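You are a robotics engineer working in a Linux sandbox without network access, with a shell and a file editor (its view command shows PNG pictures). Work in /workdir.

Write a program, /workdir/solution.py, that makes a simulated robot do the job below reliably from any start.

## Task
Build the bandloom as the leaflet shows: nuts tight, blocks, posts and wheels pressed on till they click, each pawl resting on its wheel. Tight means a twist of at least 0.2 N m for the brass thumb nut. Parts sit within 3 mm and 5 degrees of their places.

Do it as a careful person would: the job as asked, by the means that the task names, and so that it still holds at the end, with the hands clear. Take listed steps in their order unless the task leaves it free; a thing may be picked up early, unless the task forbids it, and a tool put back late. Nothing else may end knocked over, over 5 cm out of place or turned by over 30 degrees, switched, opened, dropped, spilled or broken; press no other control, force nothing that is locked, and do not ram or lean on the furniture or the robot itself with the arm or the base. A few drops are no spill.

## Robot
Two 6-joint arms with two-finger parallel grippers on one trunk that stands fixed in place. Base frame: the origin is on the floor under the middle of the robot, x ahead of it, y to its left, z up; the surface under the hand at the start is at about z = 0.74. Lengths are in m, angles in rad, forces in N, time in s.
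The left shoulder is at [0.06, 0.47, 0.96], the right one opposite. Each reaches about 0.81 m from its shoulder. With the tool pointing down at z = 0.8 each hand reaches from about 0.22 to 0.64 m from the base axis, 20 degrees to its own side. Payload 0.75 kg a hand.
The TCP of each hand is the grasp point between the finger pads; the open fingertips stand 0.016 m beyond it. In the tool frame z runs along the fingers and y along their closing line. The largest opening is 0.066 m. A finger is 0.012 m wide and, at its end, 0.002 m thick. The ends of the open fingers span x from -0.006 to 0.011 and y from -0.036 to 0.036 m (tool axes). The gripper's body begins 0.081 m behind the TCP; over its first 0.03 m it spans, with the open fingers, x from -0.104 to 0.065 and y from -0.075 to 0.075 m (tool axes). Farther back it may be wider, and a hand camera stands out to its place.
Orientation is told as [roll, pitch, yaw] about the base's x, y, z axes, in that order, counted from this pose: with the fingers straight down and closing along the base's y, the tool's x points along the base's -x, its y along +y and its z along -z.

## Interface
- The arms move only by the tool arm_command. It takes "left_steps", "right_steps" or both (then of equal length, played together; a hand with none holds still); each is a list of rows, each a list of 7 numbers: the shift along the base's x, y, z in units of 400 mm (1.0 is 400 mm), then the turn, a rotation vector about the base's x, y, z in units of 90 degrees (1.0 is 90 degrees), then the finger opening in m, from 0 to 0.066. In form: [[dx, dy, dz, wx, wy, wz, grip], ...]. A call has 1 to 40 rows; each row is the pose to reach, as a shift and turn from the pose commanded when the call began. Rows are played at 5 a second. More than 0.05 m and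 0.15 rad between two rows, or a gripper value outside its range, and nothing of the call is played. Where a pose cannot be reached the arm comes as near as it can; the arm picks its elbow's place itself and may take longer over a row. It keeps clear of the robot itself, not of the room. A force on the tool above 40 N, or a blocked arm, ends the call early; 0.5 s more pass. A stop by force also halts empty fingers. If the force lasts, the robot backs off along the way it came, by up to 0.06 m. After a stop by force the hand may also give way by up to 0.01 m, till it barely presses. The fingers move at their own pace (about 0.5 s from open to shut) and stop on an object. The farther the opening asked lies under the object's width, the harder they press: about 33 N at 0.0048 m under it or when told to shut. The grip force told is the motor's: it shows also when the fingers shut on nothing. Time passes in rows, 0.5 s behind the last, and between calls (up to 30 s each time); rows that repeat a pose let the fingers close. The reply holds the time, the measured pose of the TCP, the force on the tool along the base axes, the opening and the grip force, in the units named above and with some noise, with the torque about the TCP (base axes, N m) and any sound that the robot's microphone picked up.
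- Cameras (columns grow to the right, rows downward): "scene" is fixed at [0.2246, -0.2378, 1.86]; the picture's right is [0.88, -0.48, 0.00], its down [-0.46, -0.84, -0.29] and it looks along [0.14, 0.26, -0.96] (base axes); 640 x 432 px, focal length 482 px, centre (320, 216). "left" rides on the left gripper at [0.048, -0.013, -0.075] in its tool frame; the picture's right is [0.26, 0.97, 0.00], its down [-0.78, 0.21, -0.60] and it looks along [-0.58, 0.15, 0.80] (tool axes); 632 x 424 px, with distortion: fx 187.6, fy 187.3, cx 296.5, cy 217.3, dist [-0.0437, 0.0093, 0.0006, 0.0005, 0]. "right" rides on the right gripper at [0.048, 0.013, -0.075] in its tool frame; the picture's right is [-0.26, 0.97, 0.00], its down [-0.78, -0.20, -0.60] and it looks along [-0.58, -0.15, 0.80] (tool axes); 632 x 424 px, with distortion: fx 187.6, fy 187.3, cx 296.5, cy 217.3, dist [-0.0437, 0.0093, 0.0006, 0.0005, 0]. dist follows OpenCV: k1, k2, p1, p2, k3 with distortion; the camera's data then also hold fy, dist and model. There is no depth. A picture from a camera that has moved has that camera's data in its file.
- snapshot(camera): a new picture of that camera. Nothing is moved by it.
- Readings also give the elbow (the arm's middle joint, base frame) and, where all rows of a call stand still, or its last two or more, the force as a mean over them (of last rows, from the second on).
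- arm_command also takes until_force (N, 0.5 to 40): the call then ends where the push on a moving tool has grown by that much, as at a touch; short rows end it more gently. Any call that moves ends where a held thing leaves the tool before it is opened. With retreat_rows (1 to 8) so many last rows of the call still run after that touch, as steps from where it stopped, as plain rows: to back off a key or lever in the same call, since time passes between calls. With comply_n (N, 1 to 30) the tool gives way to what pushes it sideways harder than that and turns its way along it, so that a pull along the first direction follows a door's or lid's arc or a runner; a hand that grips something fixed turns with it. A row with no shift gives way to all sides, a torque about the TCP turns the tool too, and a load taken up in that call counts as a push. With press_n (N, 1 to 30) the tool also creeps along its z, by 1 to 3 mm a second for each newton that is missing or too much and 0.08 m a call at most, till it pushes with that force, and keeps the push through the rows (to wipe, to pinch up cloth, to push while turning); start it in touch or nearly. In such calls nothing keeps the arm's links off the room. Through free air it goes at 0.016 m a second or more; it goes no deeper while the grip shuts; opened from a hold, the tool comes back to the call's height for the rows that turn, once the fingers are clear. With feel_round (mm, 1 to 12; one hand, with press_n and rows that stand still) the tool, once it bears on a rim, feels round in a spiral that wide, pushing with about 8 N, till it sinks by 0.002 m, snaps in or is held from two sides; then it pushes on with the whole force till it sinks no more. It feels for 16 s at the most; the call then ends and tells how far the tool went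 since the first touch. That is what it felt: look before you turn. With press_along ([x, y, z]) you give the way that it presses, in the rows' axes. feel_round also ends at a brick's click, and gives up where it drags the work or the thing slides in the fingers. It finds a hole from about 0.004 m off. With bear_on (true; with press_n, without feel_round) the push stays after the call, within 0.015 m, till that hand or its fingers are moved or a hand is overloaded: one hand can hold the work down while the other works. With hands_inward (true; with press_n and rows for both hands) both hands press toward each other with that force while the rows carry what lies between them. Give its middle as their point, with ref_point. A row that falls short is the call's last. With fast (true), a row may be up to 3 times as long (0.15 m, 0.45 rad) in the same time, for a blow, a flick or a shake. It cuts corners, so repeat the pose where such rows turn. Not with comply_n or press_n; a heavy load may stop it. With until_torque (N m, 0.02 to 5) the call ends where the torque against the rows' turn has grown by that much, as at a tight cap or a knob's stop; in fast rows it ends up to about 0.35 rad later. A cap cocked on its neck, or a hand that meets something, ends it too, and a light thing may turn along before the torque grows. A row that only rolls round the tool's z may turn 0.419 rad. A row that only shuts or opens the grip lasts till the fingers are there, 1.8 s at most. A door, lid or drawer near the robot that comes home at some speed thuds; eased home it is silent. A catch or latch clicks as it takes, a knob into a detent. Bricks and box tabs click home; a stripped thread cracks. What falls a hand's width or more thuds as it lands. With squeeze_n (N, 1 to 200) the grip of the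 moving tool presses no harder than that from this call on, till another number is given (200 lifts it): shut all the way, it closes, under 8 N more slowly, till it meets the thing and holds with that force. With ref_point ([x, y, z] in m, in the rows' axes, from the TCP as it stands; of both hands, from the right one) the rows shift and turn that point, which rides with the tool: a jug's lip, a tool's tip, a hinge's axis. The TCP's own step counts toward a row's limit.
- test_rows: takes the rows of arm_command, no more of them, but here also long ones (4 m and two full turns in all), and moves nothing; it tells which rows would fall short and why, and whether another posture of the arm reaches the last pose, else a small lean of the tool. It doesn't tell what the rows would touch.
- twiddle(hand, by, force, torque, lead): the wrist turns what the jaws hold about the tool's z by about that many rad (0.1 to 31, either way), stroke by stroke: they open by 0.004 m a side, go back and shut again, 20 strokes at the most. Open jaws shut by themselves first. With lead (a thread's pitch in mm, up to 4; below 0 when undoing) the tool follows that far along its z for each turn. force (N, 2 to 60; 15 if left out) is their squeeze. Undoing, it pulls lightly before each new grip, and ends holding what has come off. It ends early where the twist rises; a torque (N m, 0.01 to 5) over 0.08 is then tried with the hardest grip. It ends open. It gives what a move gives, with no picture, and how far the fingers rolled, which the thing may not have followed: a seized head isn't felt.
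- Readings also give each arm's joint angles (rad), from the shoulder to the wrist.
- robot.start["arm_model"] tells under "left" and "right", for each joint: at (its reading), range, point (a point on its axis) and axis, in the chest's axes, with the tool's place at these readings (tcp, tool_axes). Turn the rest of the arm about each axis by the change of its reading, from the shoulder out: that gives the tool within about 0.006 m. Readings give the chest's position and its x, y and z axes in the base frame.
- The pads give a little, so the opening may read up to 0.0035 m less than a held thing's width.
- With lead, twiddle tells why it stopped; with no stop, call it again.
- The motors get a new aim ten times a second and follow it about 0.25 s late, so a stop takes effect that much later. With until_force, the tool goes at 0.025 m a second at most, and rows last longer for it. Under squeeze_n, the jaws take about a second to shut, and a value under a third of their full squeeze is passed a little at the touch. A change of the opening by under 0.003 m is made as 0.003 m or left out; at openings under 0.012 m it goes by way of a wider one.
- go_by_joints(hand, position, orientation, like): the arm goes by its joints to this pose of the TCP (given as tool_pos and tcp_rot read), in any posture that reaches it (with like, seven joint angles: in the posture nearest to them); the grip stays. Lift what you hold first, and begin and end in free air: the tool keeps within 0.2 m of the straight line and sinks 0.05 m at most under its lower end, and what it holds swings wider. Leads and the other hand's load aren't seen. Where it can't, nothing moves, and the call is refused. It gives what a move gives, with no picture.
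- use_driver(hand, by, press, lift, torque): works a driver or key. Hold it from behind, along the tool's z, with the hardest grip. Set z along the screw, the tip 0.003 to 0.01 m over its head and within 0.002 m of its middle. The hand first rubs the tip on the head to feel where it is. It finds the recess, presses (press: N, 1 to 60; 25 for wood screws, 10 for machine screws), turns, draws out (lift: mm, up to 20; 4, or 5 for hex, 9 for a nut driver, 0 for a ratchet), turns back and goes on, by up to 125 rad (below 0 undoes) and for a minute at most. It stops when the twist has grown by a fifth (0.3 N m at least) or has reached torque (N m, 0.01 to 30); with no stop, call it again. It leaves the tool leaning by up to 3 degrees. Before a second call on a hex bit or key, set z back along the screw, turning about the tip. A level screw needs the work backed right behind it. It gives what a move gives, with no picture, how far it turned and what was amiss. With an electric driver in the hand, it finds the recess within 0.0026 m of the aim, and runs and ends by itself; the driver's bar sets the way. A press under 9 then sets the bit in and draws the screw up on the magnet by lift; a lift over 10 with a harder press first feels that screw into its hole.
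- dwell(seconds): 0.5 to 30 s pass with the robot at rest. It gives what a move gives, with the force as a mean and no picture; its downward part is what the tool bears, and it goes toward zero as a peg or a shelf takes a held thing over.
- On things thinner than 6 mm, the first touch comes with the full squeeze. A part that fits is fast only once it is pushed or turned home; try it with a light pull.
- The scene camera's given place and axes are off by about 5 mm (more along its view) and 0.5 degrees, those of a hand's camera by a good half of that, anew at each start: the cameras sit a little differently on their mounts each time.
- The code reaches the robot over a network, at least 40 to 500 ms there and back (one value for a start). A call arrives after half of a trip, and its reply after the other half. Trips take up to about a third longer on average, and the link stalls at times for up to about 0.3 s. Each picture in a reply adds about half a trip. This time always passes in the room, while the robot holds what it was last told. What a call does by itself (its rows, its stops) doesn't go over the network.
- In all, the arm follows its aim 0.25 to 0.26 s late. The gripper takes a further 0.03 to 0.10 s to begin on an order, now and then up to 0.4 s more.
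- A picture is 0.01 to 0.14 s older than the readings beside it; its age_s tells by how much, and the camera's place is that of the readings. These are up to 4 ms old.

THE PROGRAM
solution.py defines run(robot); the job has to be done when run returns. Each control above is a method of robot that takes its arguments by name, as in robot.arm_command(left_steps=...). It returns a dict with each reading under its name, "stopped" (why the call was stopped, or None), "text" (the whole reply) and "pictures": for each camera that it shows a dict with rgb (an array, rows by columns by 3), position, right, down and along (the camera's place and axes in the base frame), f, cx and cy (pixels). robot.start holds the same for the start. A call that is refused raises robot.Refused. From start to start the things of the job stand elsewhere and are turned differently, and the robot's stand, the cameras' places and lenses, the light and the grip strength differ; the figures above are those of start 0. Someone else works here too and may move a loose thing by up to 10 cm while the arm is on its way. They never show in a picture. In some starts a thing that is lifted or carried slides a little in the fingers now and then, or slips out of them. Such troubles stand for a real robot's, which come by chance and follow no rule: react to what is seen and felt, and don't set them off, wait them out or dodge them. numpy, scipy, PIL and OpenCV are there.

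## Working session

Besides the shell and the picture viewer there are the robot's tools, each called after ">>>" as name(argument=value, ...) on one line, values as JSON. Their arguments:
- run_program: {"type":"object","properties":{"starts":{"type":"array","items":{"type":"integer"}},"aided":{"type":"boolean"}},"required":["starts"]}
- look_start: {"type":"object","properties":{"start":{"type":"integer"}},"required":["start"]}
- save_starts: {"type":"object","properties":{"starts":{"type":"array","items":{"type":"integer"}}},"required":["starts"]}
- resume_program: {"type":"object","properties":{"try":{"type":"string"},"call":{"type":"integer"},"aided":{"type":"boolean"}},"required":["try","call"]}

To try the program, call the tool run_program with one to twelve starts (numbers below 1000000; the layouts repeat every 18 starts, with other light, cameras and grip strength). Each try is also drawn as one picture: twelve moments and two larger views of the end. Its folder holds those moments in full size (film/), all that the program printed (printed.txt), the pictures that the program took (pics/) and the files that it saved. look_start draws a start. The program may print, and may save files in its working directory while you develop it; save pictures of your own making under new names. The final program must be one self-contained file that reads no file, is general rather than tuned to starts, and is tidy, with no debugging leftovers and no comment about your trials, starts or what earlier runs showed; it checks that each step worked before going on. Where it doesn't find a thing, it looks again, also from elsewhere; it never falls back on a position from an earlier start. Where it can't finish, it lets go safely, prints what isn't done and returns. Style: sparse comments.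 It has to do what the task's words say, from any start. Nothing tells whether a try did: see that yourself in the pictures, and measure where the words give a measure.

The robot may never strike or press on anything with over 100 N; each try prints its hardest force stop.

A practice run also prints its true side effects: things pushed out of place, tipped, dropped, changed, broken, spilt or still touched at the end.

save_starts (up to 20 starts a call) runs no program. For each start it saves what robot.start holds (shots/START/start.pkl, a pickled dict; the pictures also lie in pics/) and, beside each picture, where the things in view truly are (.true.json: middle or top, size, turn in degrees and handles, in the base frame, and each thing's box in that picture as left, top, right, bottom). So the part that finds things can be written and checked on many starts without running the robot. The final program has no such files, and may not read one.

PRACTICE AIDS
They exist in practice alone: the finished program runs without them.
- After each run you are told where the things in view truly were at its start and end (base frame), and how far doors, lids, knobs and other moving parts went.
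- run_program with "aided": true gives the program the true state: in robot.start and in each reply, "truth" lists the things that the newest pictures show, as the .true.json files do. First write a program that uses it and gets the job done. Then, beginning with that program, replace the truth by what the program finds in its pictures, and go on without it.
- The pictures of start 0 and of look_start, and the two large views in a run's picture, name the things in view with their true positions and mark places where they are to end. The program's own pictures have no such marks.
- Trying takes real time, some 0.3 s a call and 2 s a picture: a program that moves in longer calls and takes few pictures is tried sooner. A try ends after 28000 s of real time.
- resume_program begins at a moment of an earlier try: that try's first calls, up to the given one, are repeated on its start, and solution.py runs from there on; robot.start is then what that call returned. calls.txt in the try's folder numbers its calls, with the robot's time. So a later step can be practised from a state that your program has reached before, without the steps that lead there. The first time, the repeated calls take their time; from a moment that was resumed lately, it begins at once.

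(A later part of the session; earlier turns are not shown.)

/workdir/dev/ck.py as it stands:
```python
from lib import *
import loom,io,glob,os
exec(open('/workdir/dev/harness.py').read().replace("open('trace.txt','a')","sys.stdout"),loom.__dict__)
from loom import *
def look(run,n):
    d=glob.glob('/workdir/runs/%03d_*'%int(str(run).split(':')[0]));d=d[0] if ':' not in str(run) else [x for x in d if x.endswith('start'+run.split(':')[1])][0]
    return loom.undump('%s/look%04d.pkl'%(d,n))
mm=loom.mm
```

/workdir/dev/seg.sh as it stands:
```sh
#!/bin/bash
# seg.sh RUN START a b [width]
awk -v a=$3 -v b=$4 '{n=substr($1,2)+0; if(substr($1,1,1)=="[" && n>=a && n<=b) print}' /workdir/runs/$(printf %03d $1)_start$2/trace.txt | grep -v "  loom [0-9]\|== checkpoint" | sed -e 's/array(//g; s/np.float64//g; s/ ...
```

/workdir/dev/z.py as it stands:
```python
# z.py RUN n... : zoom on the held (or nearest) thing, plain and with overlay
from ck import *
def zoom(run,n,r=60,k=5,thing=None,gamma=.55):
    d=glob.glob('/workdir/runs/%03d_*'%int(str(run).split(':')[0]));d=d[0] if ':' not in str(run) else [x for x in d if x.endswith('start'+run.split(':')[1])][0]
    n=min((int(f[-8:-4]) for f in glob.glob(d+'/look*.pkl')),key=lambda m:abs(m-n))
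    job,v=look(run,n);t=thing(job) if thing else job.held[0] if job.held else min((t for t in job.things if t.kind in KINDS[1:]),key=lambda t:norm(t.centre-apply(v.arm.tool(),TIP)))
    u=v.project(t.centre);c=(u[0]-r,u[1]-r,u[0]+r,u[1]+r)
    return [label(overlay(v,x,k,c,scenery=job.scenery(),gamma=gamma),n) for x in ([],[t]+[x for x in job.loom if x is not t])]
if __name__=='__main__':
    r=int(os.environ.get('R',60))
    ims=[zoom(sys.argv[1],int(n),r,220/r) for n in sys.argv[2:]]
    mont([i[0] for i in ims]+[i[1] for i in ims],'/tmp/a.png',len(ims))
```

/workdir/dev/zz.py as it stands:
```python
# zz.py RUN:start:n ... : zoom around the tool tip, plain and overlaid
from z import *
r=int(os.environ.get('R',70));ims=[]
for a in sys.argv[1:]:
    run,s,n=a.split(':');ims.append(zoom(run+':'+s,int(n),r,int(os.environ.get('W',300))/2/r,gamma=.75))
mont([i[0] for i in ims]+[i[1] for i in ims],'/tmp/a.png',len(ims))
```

View /tmp/a.png

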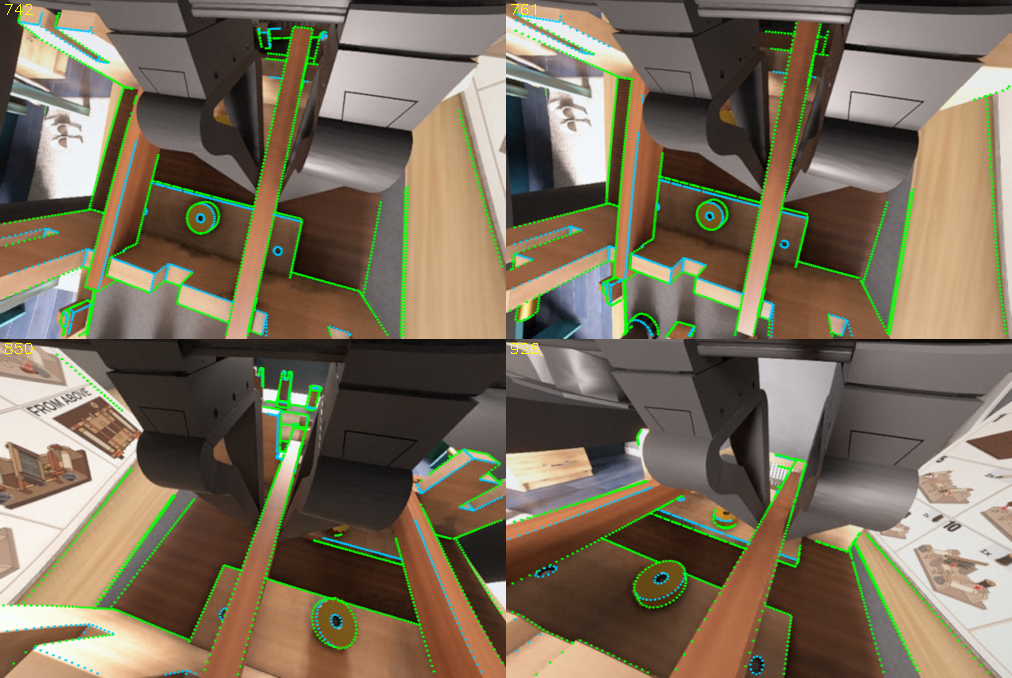

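```bash
cd /workdir/dev; ./seg.sh 40 27 1135 1196 | grep -v "press"; ./seg.sh 40 27 1290 1385 | grep -v "press" | tail -32;  R=80 W=260 python zz.py 40:27:1146 40:27:1161 40:27:1300 40:27:1320 40:27:1342 40:27:1375
```

```text
[1141] sight 1 0.50
[1141] placed -0.4 -1.9 -1.3 -43.7 -5.3 -14.4 block
[1141] approach left 0.00 [0. 0. 0.] -115 61 95
[1162] sight 1 0.61
[1162] placed -0.0 -1.5 9.4 5.4 14.7 37.0 block
[1172] sight 4 0.37
[1172] placed 1.1 -1.4 -2.9 -26.3 -27.8 31.2 block
[1172] MISHAP the block is not in its place
[1173] loom fit 0.71 0.72 0.4 0.1 0.0 -0.0 0.1 0.9
[1173] lost block [0.3685 0.275 0.8383]
[1181] refind block 0.02 0.52 [([0.3685, 0.2852, 0.8427]), 1.0)]
[1181] placed 1.3 9.6 1.0 -221.3 20.3 -13.9 block
[1181] plan block 12.0 []
[1181] aside [ 0.4925 -0.205 ] 42.2 0.12 0.7488582289605912
[1181] plan block 2.9 ['R27']
[1183] seen -0.4 -0.8 0.2 -11.8 8.3 16.0 fit 0.64
[1185] seen -0.3 0.1 0.2 2.4 8.7 1.4 fit 0.64
[1188] close right block miss -0.3 -0.1 0.7 -1.3 -5.6 3.7 gap 26.9 27.4 33.1
[1190] hold 2.5 0.1 2.2 0.9 -51.9 -6.2 fit 0.52
[1190] plan block 0.3 ['R27']
[1192] hold 0.7 -0.2 0.8 12.6 104.7 10.4 fit 0.61
[1196] MISHAP no way to move the block
[1290] tap 0.4 2.0 6.1 -5.0 6.1 -1.2 [-6.5 1.7 1.8]
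[1291] tap 0.5 2.1 5.8 -2.7 -1.1 -0.6 [2. 1. 9.]
[1292] hold 9.6 0.4 13.7 17.7 68.9 -4.6 fit 0.64
[1292] in 0.7 -13.1 -1.3 -69.4 -16.2 14.0
[1293] tap -2.0 -9.2 -0.3 -1.7 0.3 -13.7 [ 0.7 -1.6 -3.9]
[1294] tap -1.2 1.6 2.0 3.2 4.5 -0.5 [-3.8 1.5 0.2]
[1295] tap -1.5 -0.6 3.4 2.3 5.7 -0.9 [-1.7 0.9 0. ]
[1310] sight 1 0.64
[1310] placed -0.2 2.8 0.6 -8.3 -2.5 -9.8 block
[1310] approach left 0.11 [-0.2121 -0.2121 0. ] 115 61 95
[1332] sight 1 0.59
[1332] placed -0.2 0.7 17.4 25.7 -3.6 -18.5 block
[1342] sight 4 0.46
[1342] placed -2.0 0.4 6.4 -124.1 -33.1 -13.7 block
[1342] MISHAP the block does not click
[1343] loom fit 0.72 0.72 0.3 1.2 -0.0 0.0 0.1 3.3
[1353] sight 4 0.46
[1353] placed 1.2 1.8 2.7 -65.9 19.9 3.6 block
[1353] approach left 0.15 [0.3 0. 0. ] 115 61 96
[1376] sight 1 0.56
[1376] placed 0.6 1.2 -5.3 -40.7 11.5 -13.3 block
[1385] sight 4 0.39
[1385] placed 0.7 1.3 2.0 17.9 -9.0 -52.3 block
[1385] MISHAP the block is not in its placeTraceback (most recent call last):
  File "/workdir/dev/zz.py", line 5, in <module>
    run,s,n=a.split(':');ims.append(zoom(run+':'+s,int(n),r,int(os.environ.get('W',300))/2/r,gamma=.75))
                                    ~~~~^^^^^^^^^^^^^^^^^^^^^^^^^^^^^^^^^^^^^^^^^^^^^^^^^^^^^^^^^^^^^^^
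  File "/workdir/dev/z.py", line 8, in zoom
    return [label(overlay(v,x,k,c,scenery=job.scenery(),gamma=gamma),n) for x in ([],[t]+[x for x in job.loom if x is not t])]
                  ~~~~~~~^^^^^^^^^^^^^^^^^^^^^^^^^^^^^^^^^^^^^^^^^^^
  File "/workdir/dev/lib.py", line 17, in overlay
    im=cv2.copyMakeBorder(im,m,m,m,m,0)[y0+m:y1+m,x0+m:x1+m]
       ~~~~~~~~~~~~~~~~~~^^^^^^^^^^^^^^
cv2.error: OpenCV(4.12.0) /io/opencv/modules/core/src/alloc.cpp:73: error: (-4:Insufficient memory) Failed to allocate 76263255117 bytes in function 'OutOfMemoryError'
```

View /tmp/a.png

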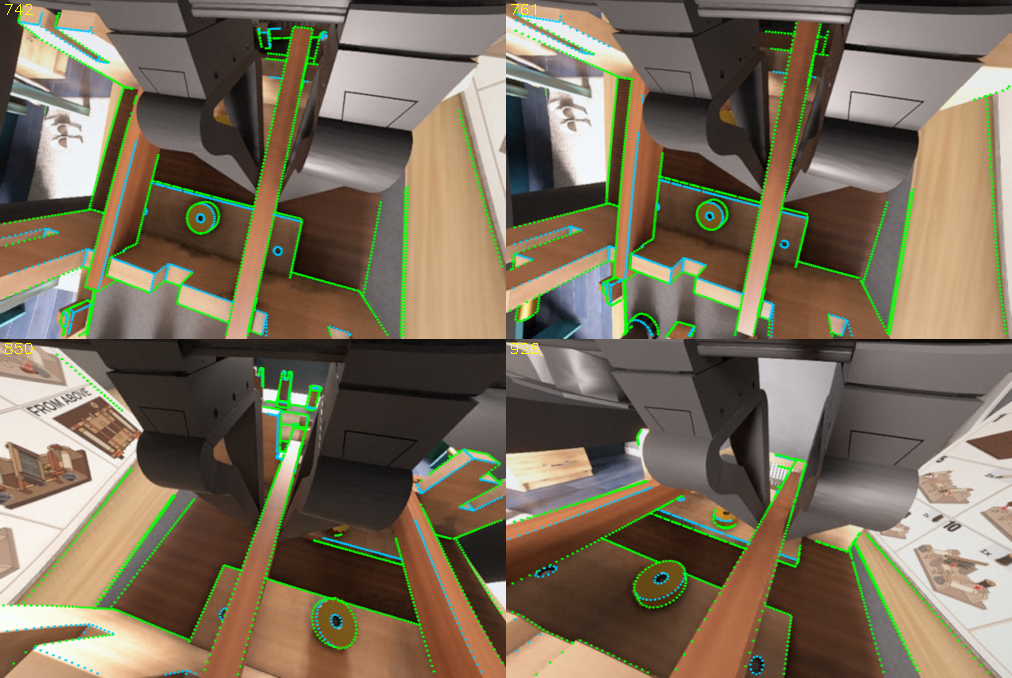

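```bash
cd /workdir/dev; cat z.py; R=80 W=260 python zz.py 40:27:1128 40:27:1141 40:27:1162 40:27:1288 40:27:1292 40:27:1332; ./seg.sh 40 27 1120 1140; ./seg.sh 40 27 1142 1161;  ./seg.sh 40 27 1296 1309
```

```text
# z.py RUN n... : zoom on the held (or nearest) thing, plain and with overlay
from ck import *
def zoom(run,n,r=60,k=5,thing=None,gamma=.55):
    d=glob.glob('/workdir/runs/%03d_*'%int(str(run).split(':')[0]));d=d[0] if ':' not in str(run) else [x for x in d if x.endswith('start'+run.split(':')[1])][0]
    n=min((int(f[-8:-4]) for f in glob.glob(d+'/look*.pkl')),key=lambda m:abs(m-n))
    job,v=look(run,n);t=thing(job) if thing else job.held[0] if job.held else min((t for t in job.things if t.kind in KINDS[1:]),key=lambda t:norm(t.centre-apply(v.arm.tool(),TIP)))
    u=v.project(t.centre);c=(u[0]-r,u[1]-r,u[0]+r,u[1]+r)
    return [label(overlay(v,x,k,c,scenery=job.scenery(),gamma=gamma),n) for x in ([],[t]+[x for x in job.loom if x is not t])]
if __name__=='__main__':
    r=int(os.environ.get('R',60))
    ims=[zoom(sys.argv[1],int(n),r,220/r) for n in sys.argv[2:]]
    mont([i[0] for i in ims]+[i[1] for i in ims],'/tmp/a.png',len(ims))
[1120] hold -0.6 0.1 0.4 -0.2 -25.6 3.8 fit 0.71
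[1124] hover 0.2 0.1 20.3 -2.6 -4.4 -2.2
[1125] tap 0.6 0.2 16.9 0.8 -7.4 -2.5 [-5. 3.8 5.9]
[1126] tap 1.2 0.2 8.1 1.4 -1.1 0.9 [ 1.5 0.5 -3.5]
[1127] tap 1.4 -0.4 5.1 1.1 -9.1 -0.5 [-6.1 2.9 9. ]
[1128] hold -0.6 0.1 -0.3 -0.9 13.4 1.8 fit 0.67
[1128] in 2.3 1.2 5.6 -2.6 -23.6 -3.1
[1129] tap 0.2 -2.2 8.0 -1.4 -3.3 -1.7 [ 1. -2.1 -0.2]
[1130] tap 0.8 1.2 10.8 1.0 -2.2 4.2 [-1.2 0.6 0. ]
[1131] tap 0.4 0.6 12.7 1.8 -3.8 2.3 [ 0.8 -0.1 -0.4]
[1132] press 6 -0.2 1.1 -3.0 [ 4.9 -1.5 3.2]
[1133] press 10 -0.4 1.8 -4.4 [ 6.4 -1.5 2.8]
[1134] press 14 -0.9 2.4 -5.8 [ 6.7 -2. 4.6]
[1135] press 18 -1.6 3.1 -7.2 [ 7.1 -2.9 4. ]
[1136] press 22 -2.8 4.6 -9.9 [ 6.6 -3.3 1.8]
[1137] press 26 -3.0 4.9 -10.1 [ 8.9 -3.1 4.4]
[1150] press 6 -0.2 -0.5 -0.5 [ 3.1 -2.6 8.1]
[1151] press 10 -0.5 -0.9 -0.7 [ 1.3 -1.5 10.6]
[1152] press 14 -0.4 -0.8 -0.8 [ 0. -0.9 13.5]
[1153] press 18 -0.4 -0.8 -0.8 [ 2.1 -3.1 17. ]
[1154] press 22 -0.4 -0.7 -0.8 [ 2. -2.1 19.3]
[1155] press 26 -0.4 -0.7 -0.8 [-0.2 -1.1 19.5]
[1156] press 30 -0.4 -0.7 -0.9 [ 0.9 -2.1 24.3]
[1157] press 34 -0.3 -0.6 -0.9 [ 2.5 -1.9 26.3]
[1158] press 38 -0.4 -0.6 -0.9 [ 1.9 -1.9 30. ]
[1159] press 42 -0.3 -0.7 -1.0 [ 2. -2. 34.8]
[1296] press 6 -0.7 0.2 -2.6 [ 8.8 -2.4 10. ]
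[1297] press 10 -0.8 0.2 -2.6 [0.1 0.3 8.2]
[1298] press 14 -0.9 0.3 -2.9 [-4.2 1.4 12. ]
[1299] press 18 -1.1 0.3 -3.1 [ 1. -0.2 13.3]
[1300] press 22 -1.2 0.9 -3.8 [-5. 2. 16.2]
[1301] press 26 -1.2 1.0 -3.9 [-5.2 0.9 17.8]
[1302] press 30 -1.2 2.7 -6.8 [ 3.9 0.4 19.1]
[1303] press 34 -1.4 4.0 -9.4 [-2.5 0. 20.6]
[1304] press 38 -1.4 3.9 -9.6 [ 2. 0.1 23.7]
[1305] press 42 -1.4 4.0 -9.7 [-0.3 1.7 24. ]
[1306] press 46 -1.4 3.9 -11.2 [ 3.5 0.2 26. ]
```

View /tmp/a.png

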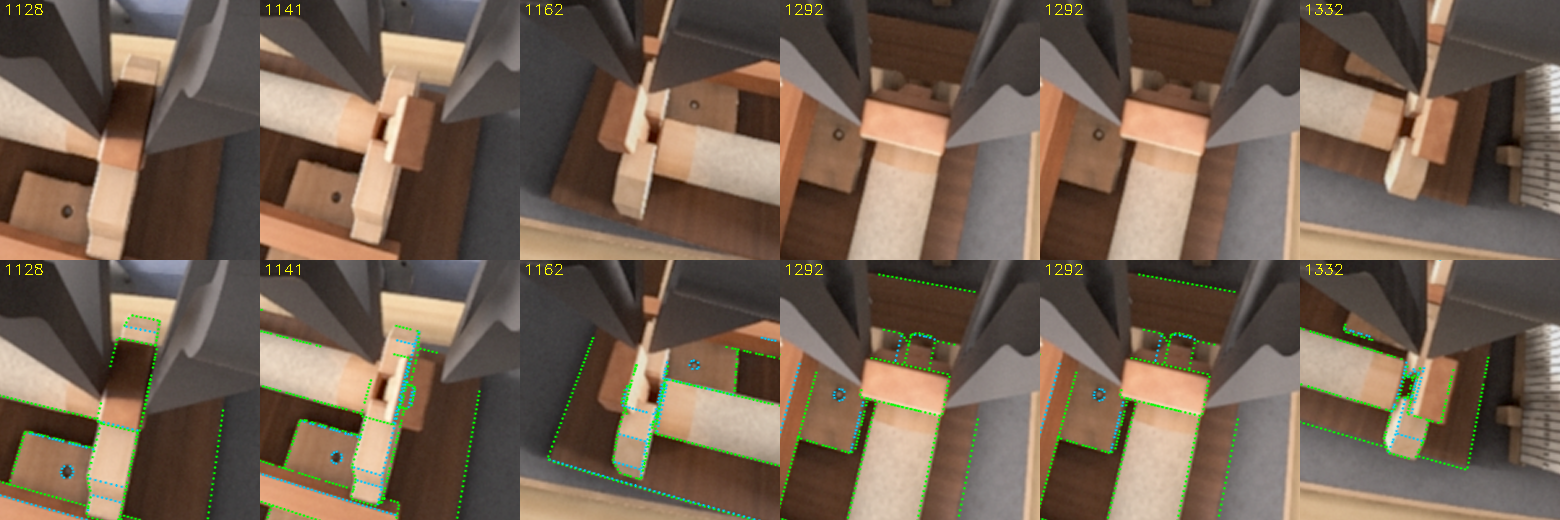

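```bash
cd /workdir/dev; ./seg.sh 40 30 1345 1403 | tail -22;  ./seg.sh 40 27 2000 2100 | head -24; ./seg.sh 40 35 440 480
```

```text
[1356] tap 3.0 -5.8 -3.9 -22.5 1.2 -9.8 [ -0.9 -4.7 -10.6]
[1358] loom fit 0.67 0.67 -2.6 0.9 0.6 0.2 0.2 -24.8
[1358] hold 0.0 -0.1 -0.3 -0.8 -0.5 4.4 fit 0.63
[1362] hover 0.6 -9.5 2.3 -8.7 1.9 -4.9
[1363] tap 3.0 -6.0 2.6 -5.4 -4.1 -6.8 [-1.6 -2.7 -6. ]
[1364] tap 2.9 -3.8 0.7 -4.8 -6.4 -12.5 [-2.8 -2.3 -7.3]
[1365] tap 1.1 -2.4 1.0 -3.9 -6.2 -10.5 [-3.5 -1.1 -7.4]
[1366] hold 0.1 0.0 -0.5 -4.4 -10.5 3.8 fit 0.59
[1366] in 0.9 -1.1 1.6 -9.2 -12.9 4.6
[1369] loom fit 0.55 0.58 -2.0 -0.1 -1.1 0.9 -0.2 -8.2
[1369] sight 1 0.25
[1369] placed 2.2 -9.6 -0.8 -1.2 -23.2 -3.0 pawl
[1371] ADRIFT left 6.9 8.0 6.7 -10.3 2.4 13.9
[1381] sight 4 0.48
[1381] placed -0.7 -4.3 -2.3 -61.8 -112.1 24.7 pawl
[1381] approach left 0.02 [0. 0. 0.] 93 -111 75
[1389] pinch 25.2 33.3 -1.2 -0.1 -0.9 -3.4 3.8 2.2
[1392] sight 1 0.42
[1392] placed -0.5 0.5 -1.6 -6.0 -37.0 -6.2 pawl
[1403] sight 4 0.39
[1403] placed -0.4 1.6 -3.6 12.5 -5.2 -22.8 pawl
[1403] MISHAP the pawl is not in its place
[2005] close left bobbin miss -0.8 1.8 0.9 -2.8 -1.8 -6.0 gap 28.5 32.0 33.4
[2009] hold -1.4 0.5 -0.4 -2.1 -33.3 0.6 fit 0.68
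[2009] plan bobbin 0.0 ['L28']
[2011] hold 0.9 -0.1 -0.6 13.4 31.2 -3.2 fit 0.74
[2013] hold 0.1 -0.0 -0.2 0.4 0.1 -0.1 fit 0.72
[2015] hover 0.2 -0.0 25.9 0.9 -0.2 -1.7
[2016] tap 0.8 -0.3 23.3 -2.1 -4.7 1.8 [-0.3 1. 3.7]
[2018] hold -0.3 0.1 -0.3 0.3 -23.9 -0.4 fit 0.69
[2018] spiral -1.1 1.0 18.5 -23.8 -7.7 -1.5 [-3.8 0.9 -0.5]
[2019] tap 0.2 -1.3 11.9 1.0 -2.1 -6.4 [ 6. -2.6 -0.2]
[2020] tap -1.0 -1.0 5.1 -2.7 -3.3 -3.0 [-0.2 -1.4 -2.3]
[2021] tap -0.2 -0.6 -0.7 0.0 -0.7 -8.3 [ 1.4 -0.8 -0.2]
[2022] hold -0.4 0.2 0.2 -7.5 -18.1 1.6 fit 0.71
[2022] in -0.2 0.8 -0.8 -17.0 -11.9 -6.5
[2025] sight 1 0.71
[2025] placed -0.3 0.2 1.4 -4.7 6.3 0.0 bobbin
[2028] loom fit 0.70 0.70 2.8 0.9 0.0 0.0 -0.0 -3.9
[2028] plan heddle 0.2 ['L7']
[2030] seen 0.2 1.0 0.2 -8.0 -28.3 -8.9 fit 0.41
[2032] seen -1.6 0.2 0.3 -0.8 -30.3 -1.3 fit 0.42
[2037] close left heddle miss -7.1 -0.5 -17.0 5.5 -35.0 0.4 gap 17.6 7.2 0.5
[2039] MISHAP the fingers missed the heddle
[2041] loom fit 0.70 0.70 0.8 -1.4 0.0 -0.0 -0.0 1.3
[2041] lost heddle [0.5545 0.3428 0.8009]
[443] twist 0.83 0.11 3.5 -0.2 14.8 25.2
[444] twist 0.91 0.13 3.4 -0.1 14.7 25.2
[445] twist 0.98 0.25 3.4 0.1 14.5 25.2
[446] twist 1.06 0.30 3.4 0.1 14.4 25.2
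[450] sight 1 0.60
[450] placed 0.4 -1.1 2.4 5.3 -26.6 0.0 nut
[453] loom fit 0.80 0.80 -1.0 -0.9 0.1 0.0 0.1 1.3
[453] lost block [ 0.5809 -0.2478 0.7513]
[460] refind block 0.02 0.67 [([ 0.5817, -0.2511, 0.7505]), 1.0)]
[460] lost nut [0.4646 0.1789 0.7841]
[467] refind nut 0.02 0.57 [([0.4639, 0.19 , 0.7832]), 1.0)]
[467] plan nut 12.0 []
[467] MISHAP no way to move the nut
[468] loom fit 0.80 0.79 0.2 1.1 0.1 0.0 0.1 -1.1
[468] lost nut [0.4639 0.19 0.7832]
[476] refind nut 0.02 0.61 [([0.4634, 0.1903, 0.784 ]), 1.0)]
[476] plan nut 12.0 []
[476] aside [0.3831 0.395 ] 42.5 0.05 0.7488242712834163
[476] plan nut 12.0 []
[476] MISHAP the nut cannot be got at
[477] loom fit 0.80 0.80 0.2 -0.4 0.1 -0.0 0.1 -1.8
[477] plan nut 12.0 []
[477] aside [0.3831 0.395 ] 42.8 0.10 0.7488242712834163
[477] plan nut 12.0 []
[477] MISHAP the nut cannot be got at
[478] loom fit 0.80 0.80 0.0 -0.0 0.1 -0.1 0.1 -0.2
[478] plan nut 12.0 []
[478] aside [0.3831 0.395 ] 42.8 0.11 0.7488242712834163
[478] plan nut 12.0 []
[478] MISHAP the nut cannot be got at
[479] loom fit 0.80 0.80 -0.1 0.0 0.1 -0.0 0.1 0.1
[479] plan nut 12.0 []
[479] aside [0.3831 0.395 ] 42.8 0.10 0.7488242712834163
[479] plan nut 12.0 []
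[479] MISHAP the nut cannot be got at
[480] loom fit 0.80 0.80 -0.0 0.0 0.1 -0.0 0.1 -0.2
[480] plan nut 12.0 []
[480] aside [0.3831 0.395 ] 42.7 0.09 0.7488242712834163
[480] plan nut 12.0 []
[480] MISHAP the nut cannot be got at
```

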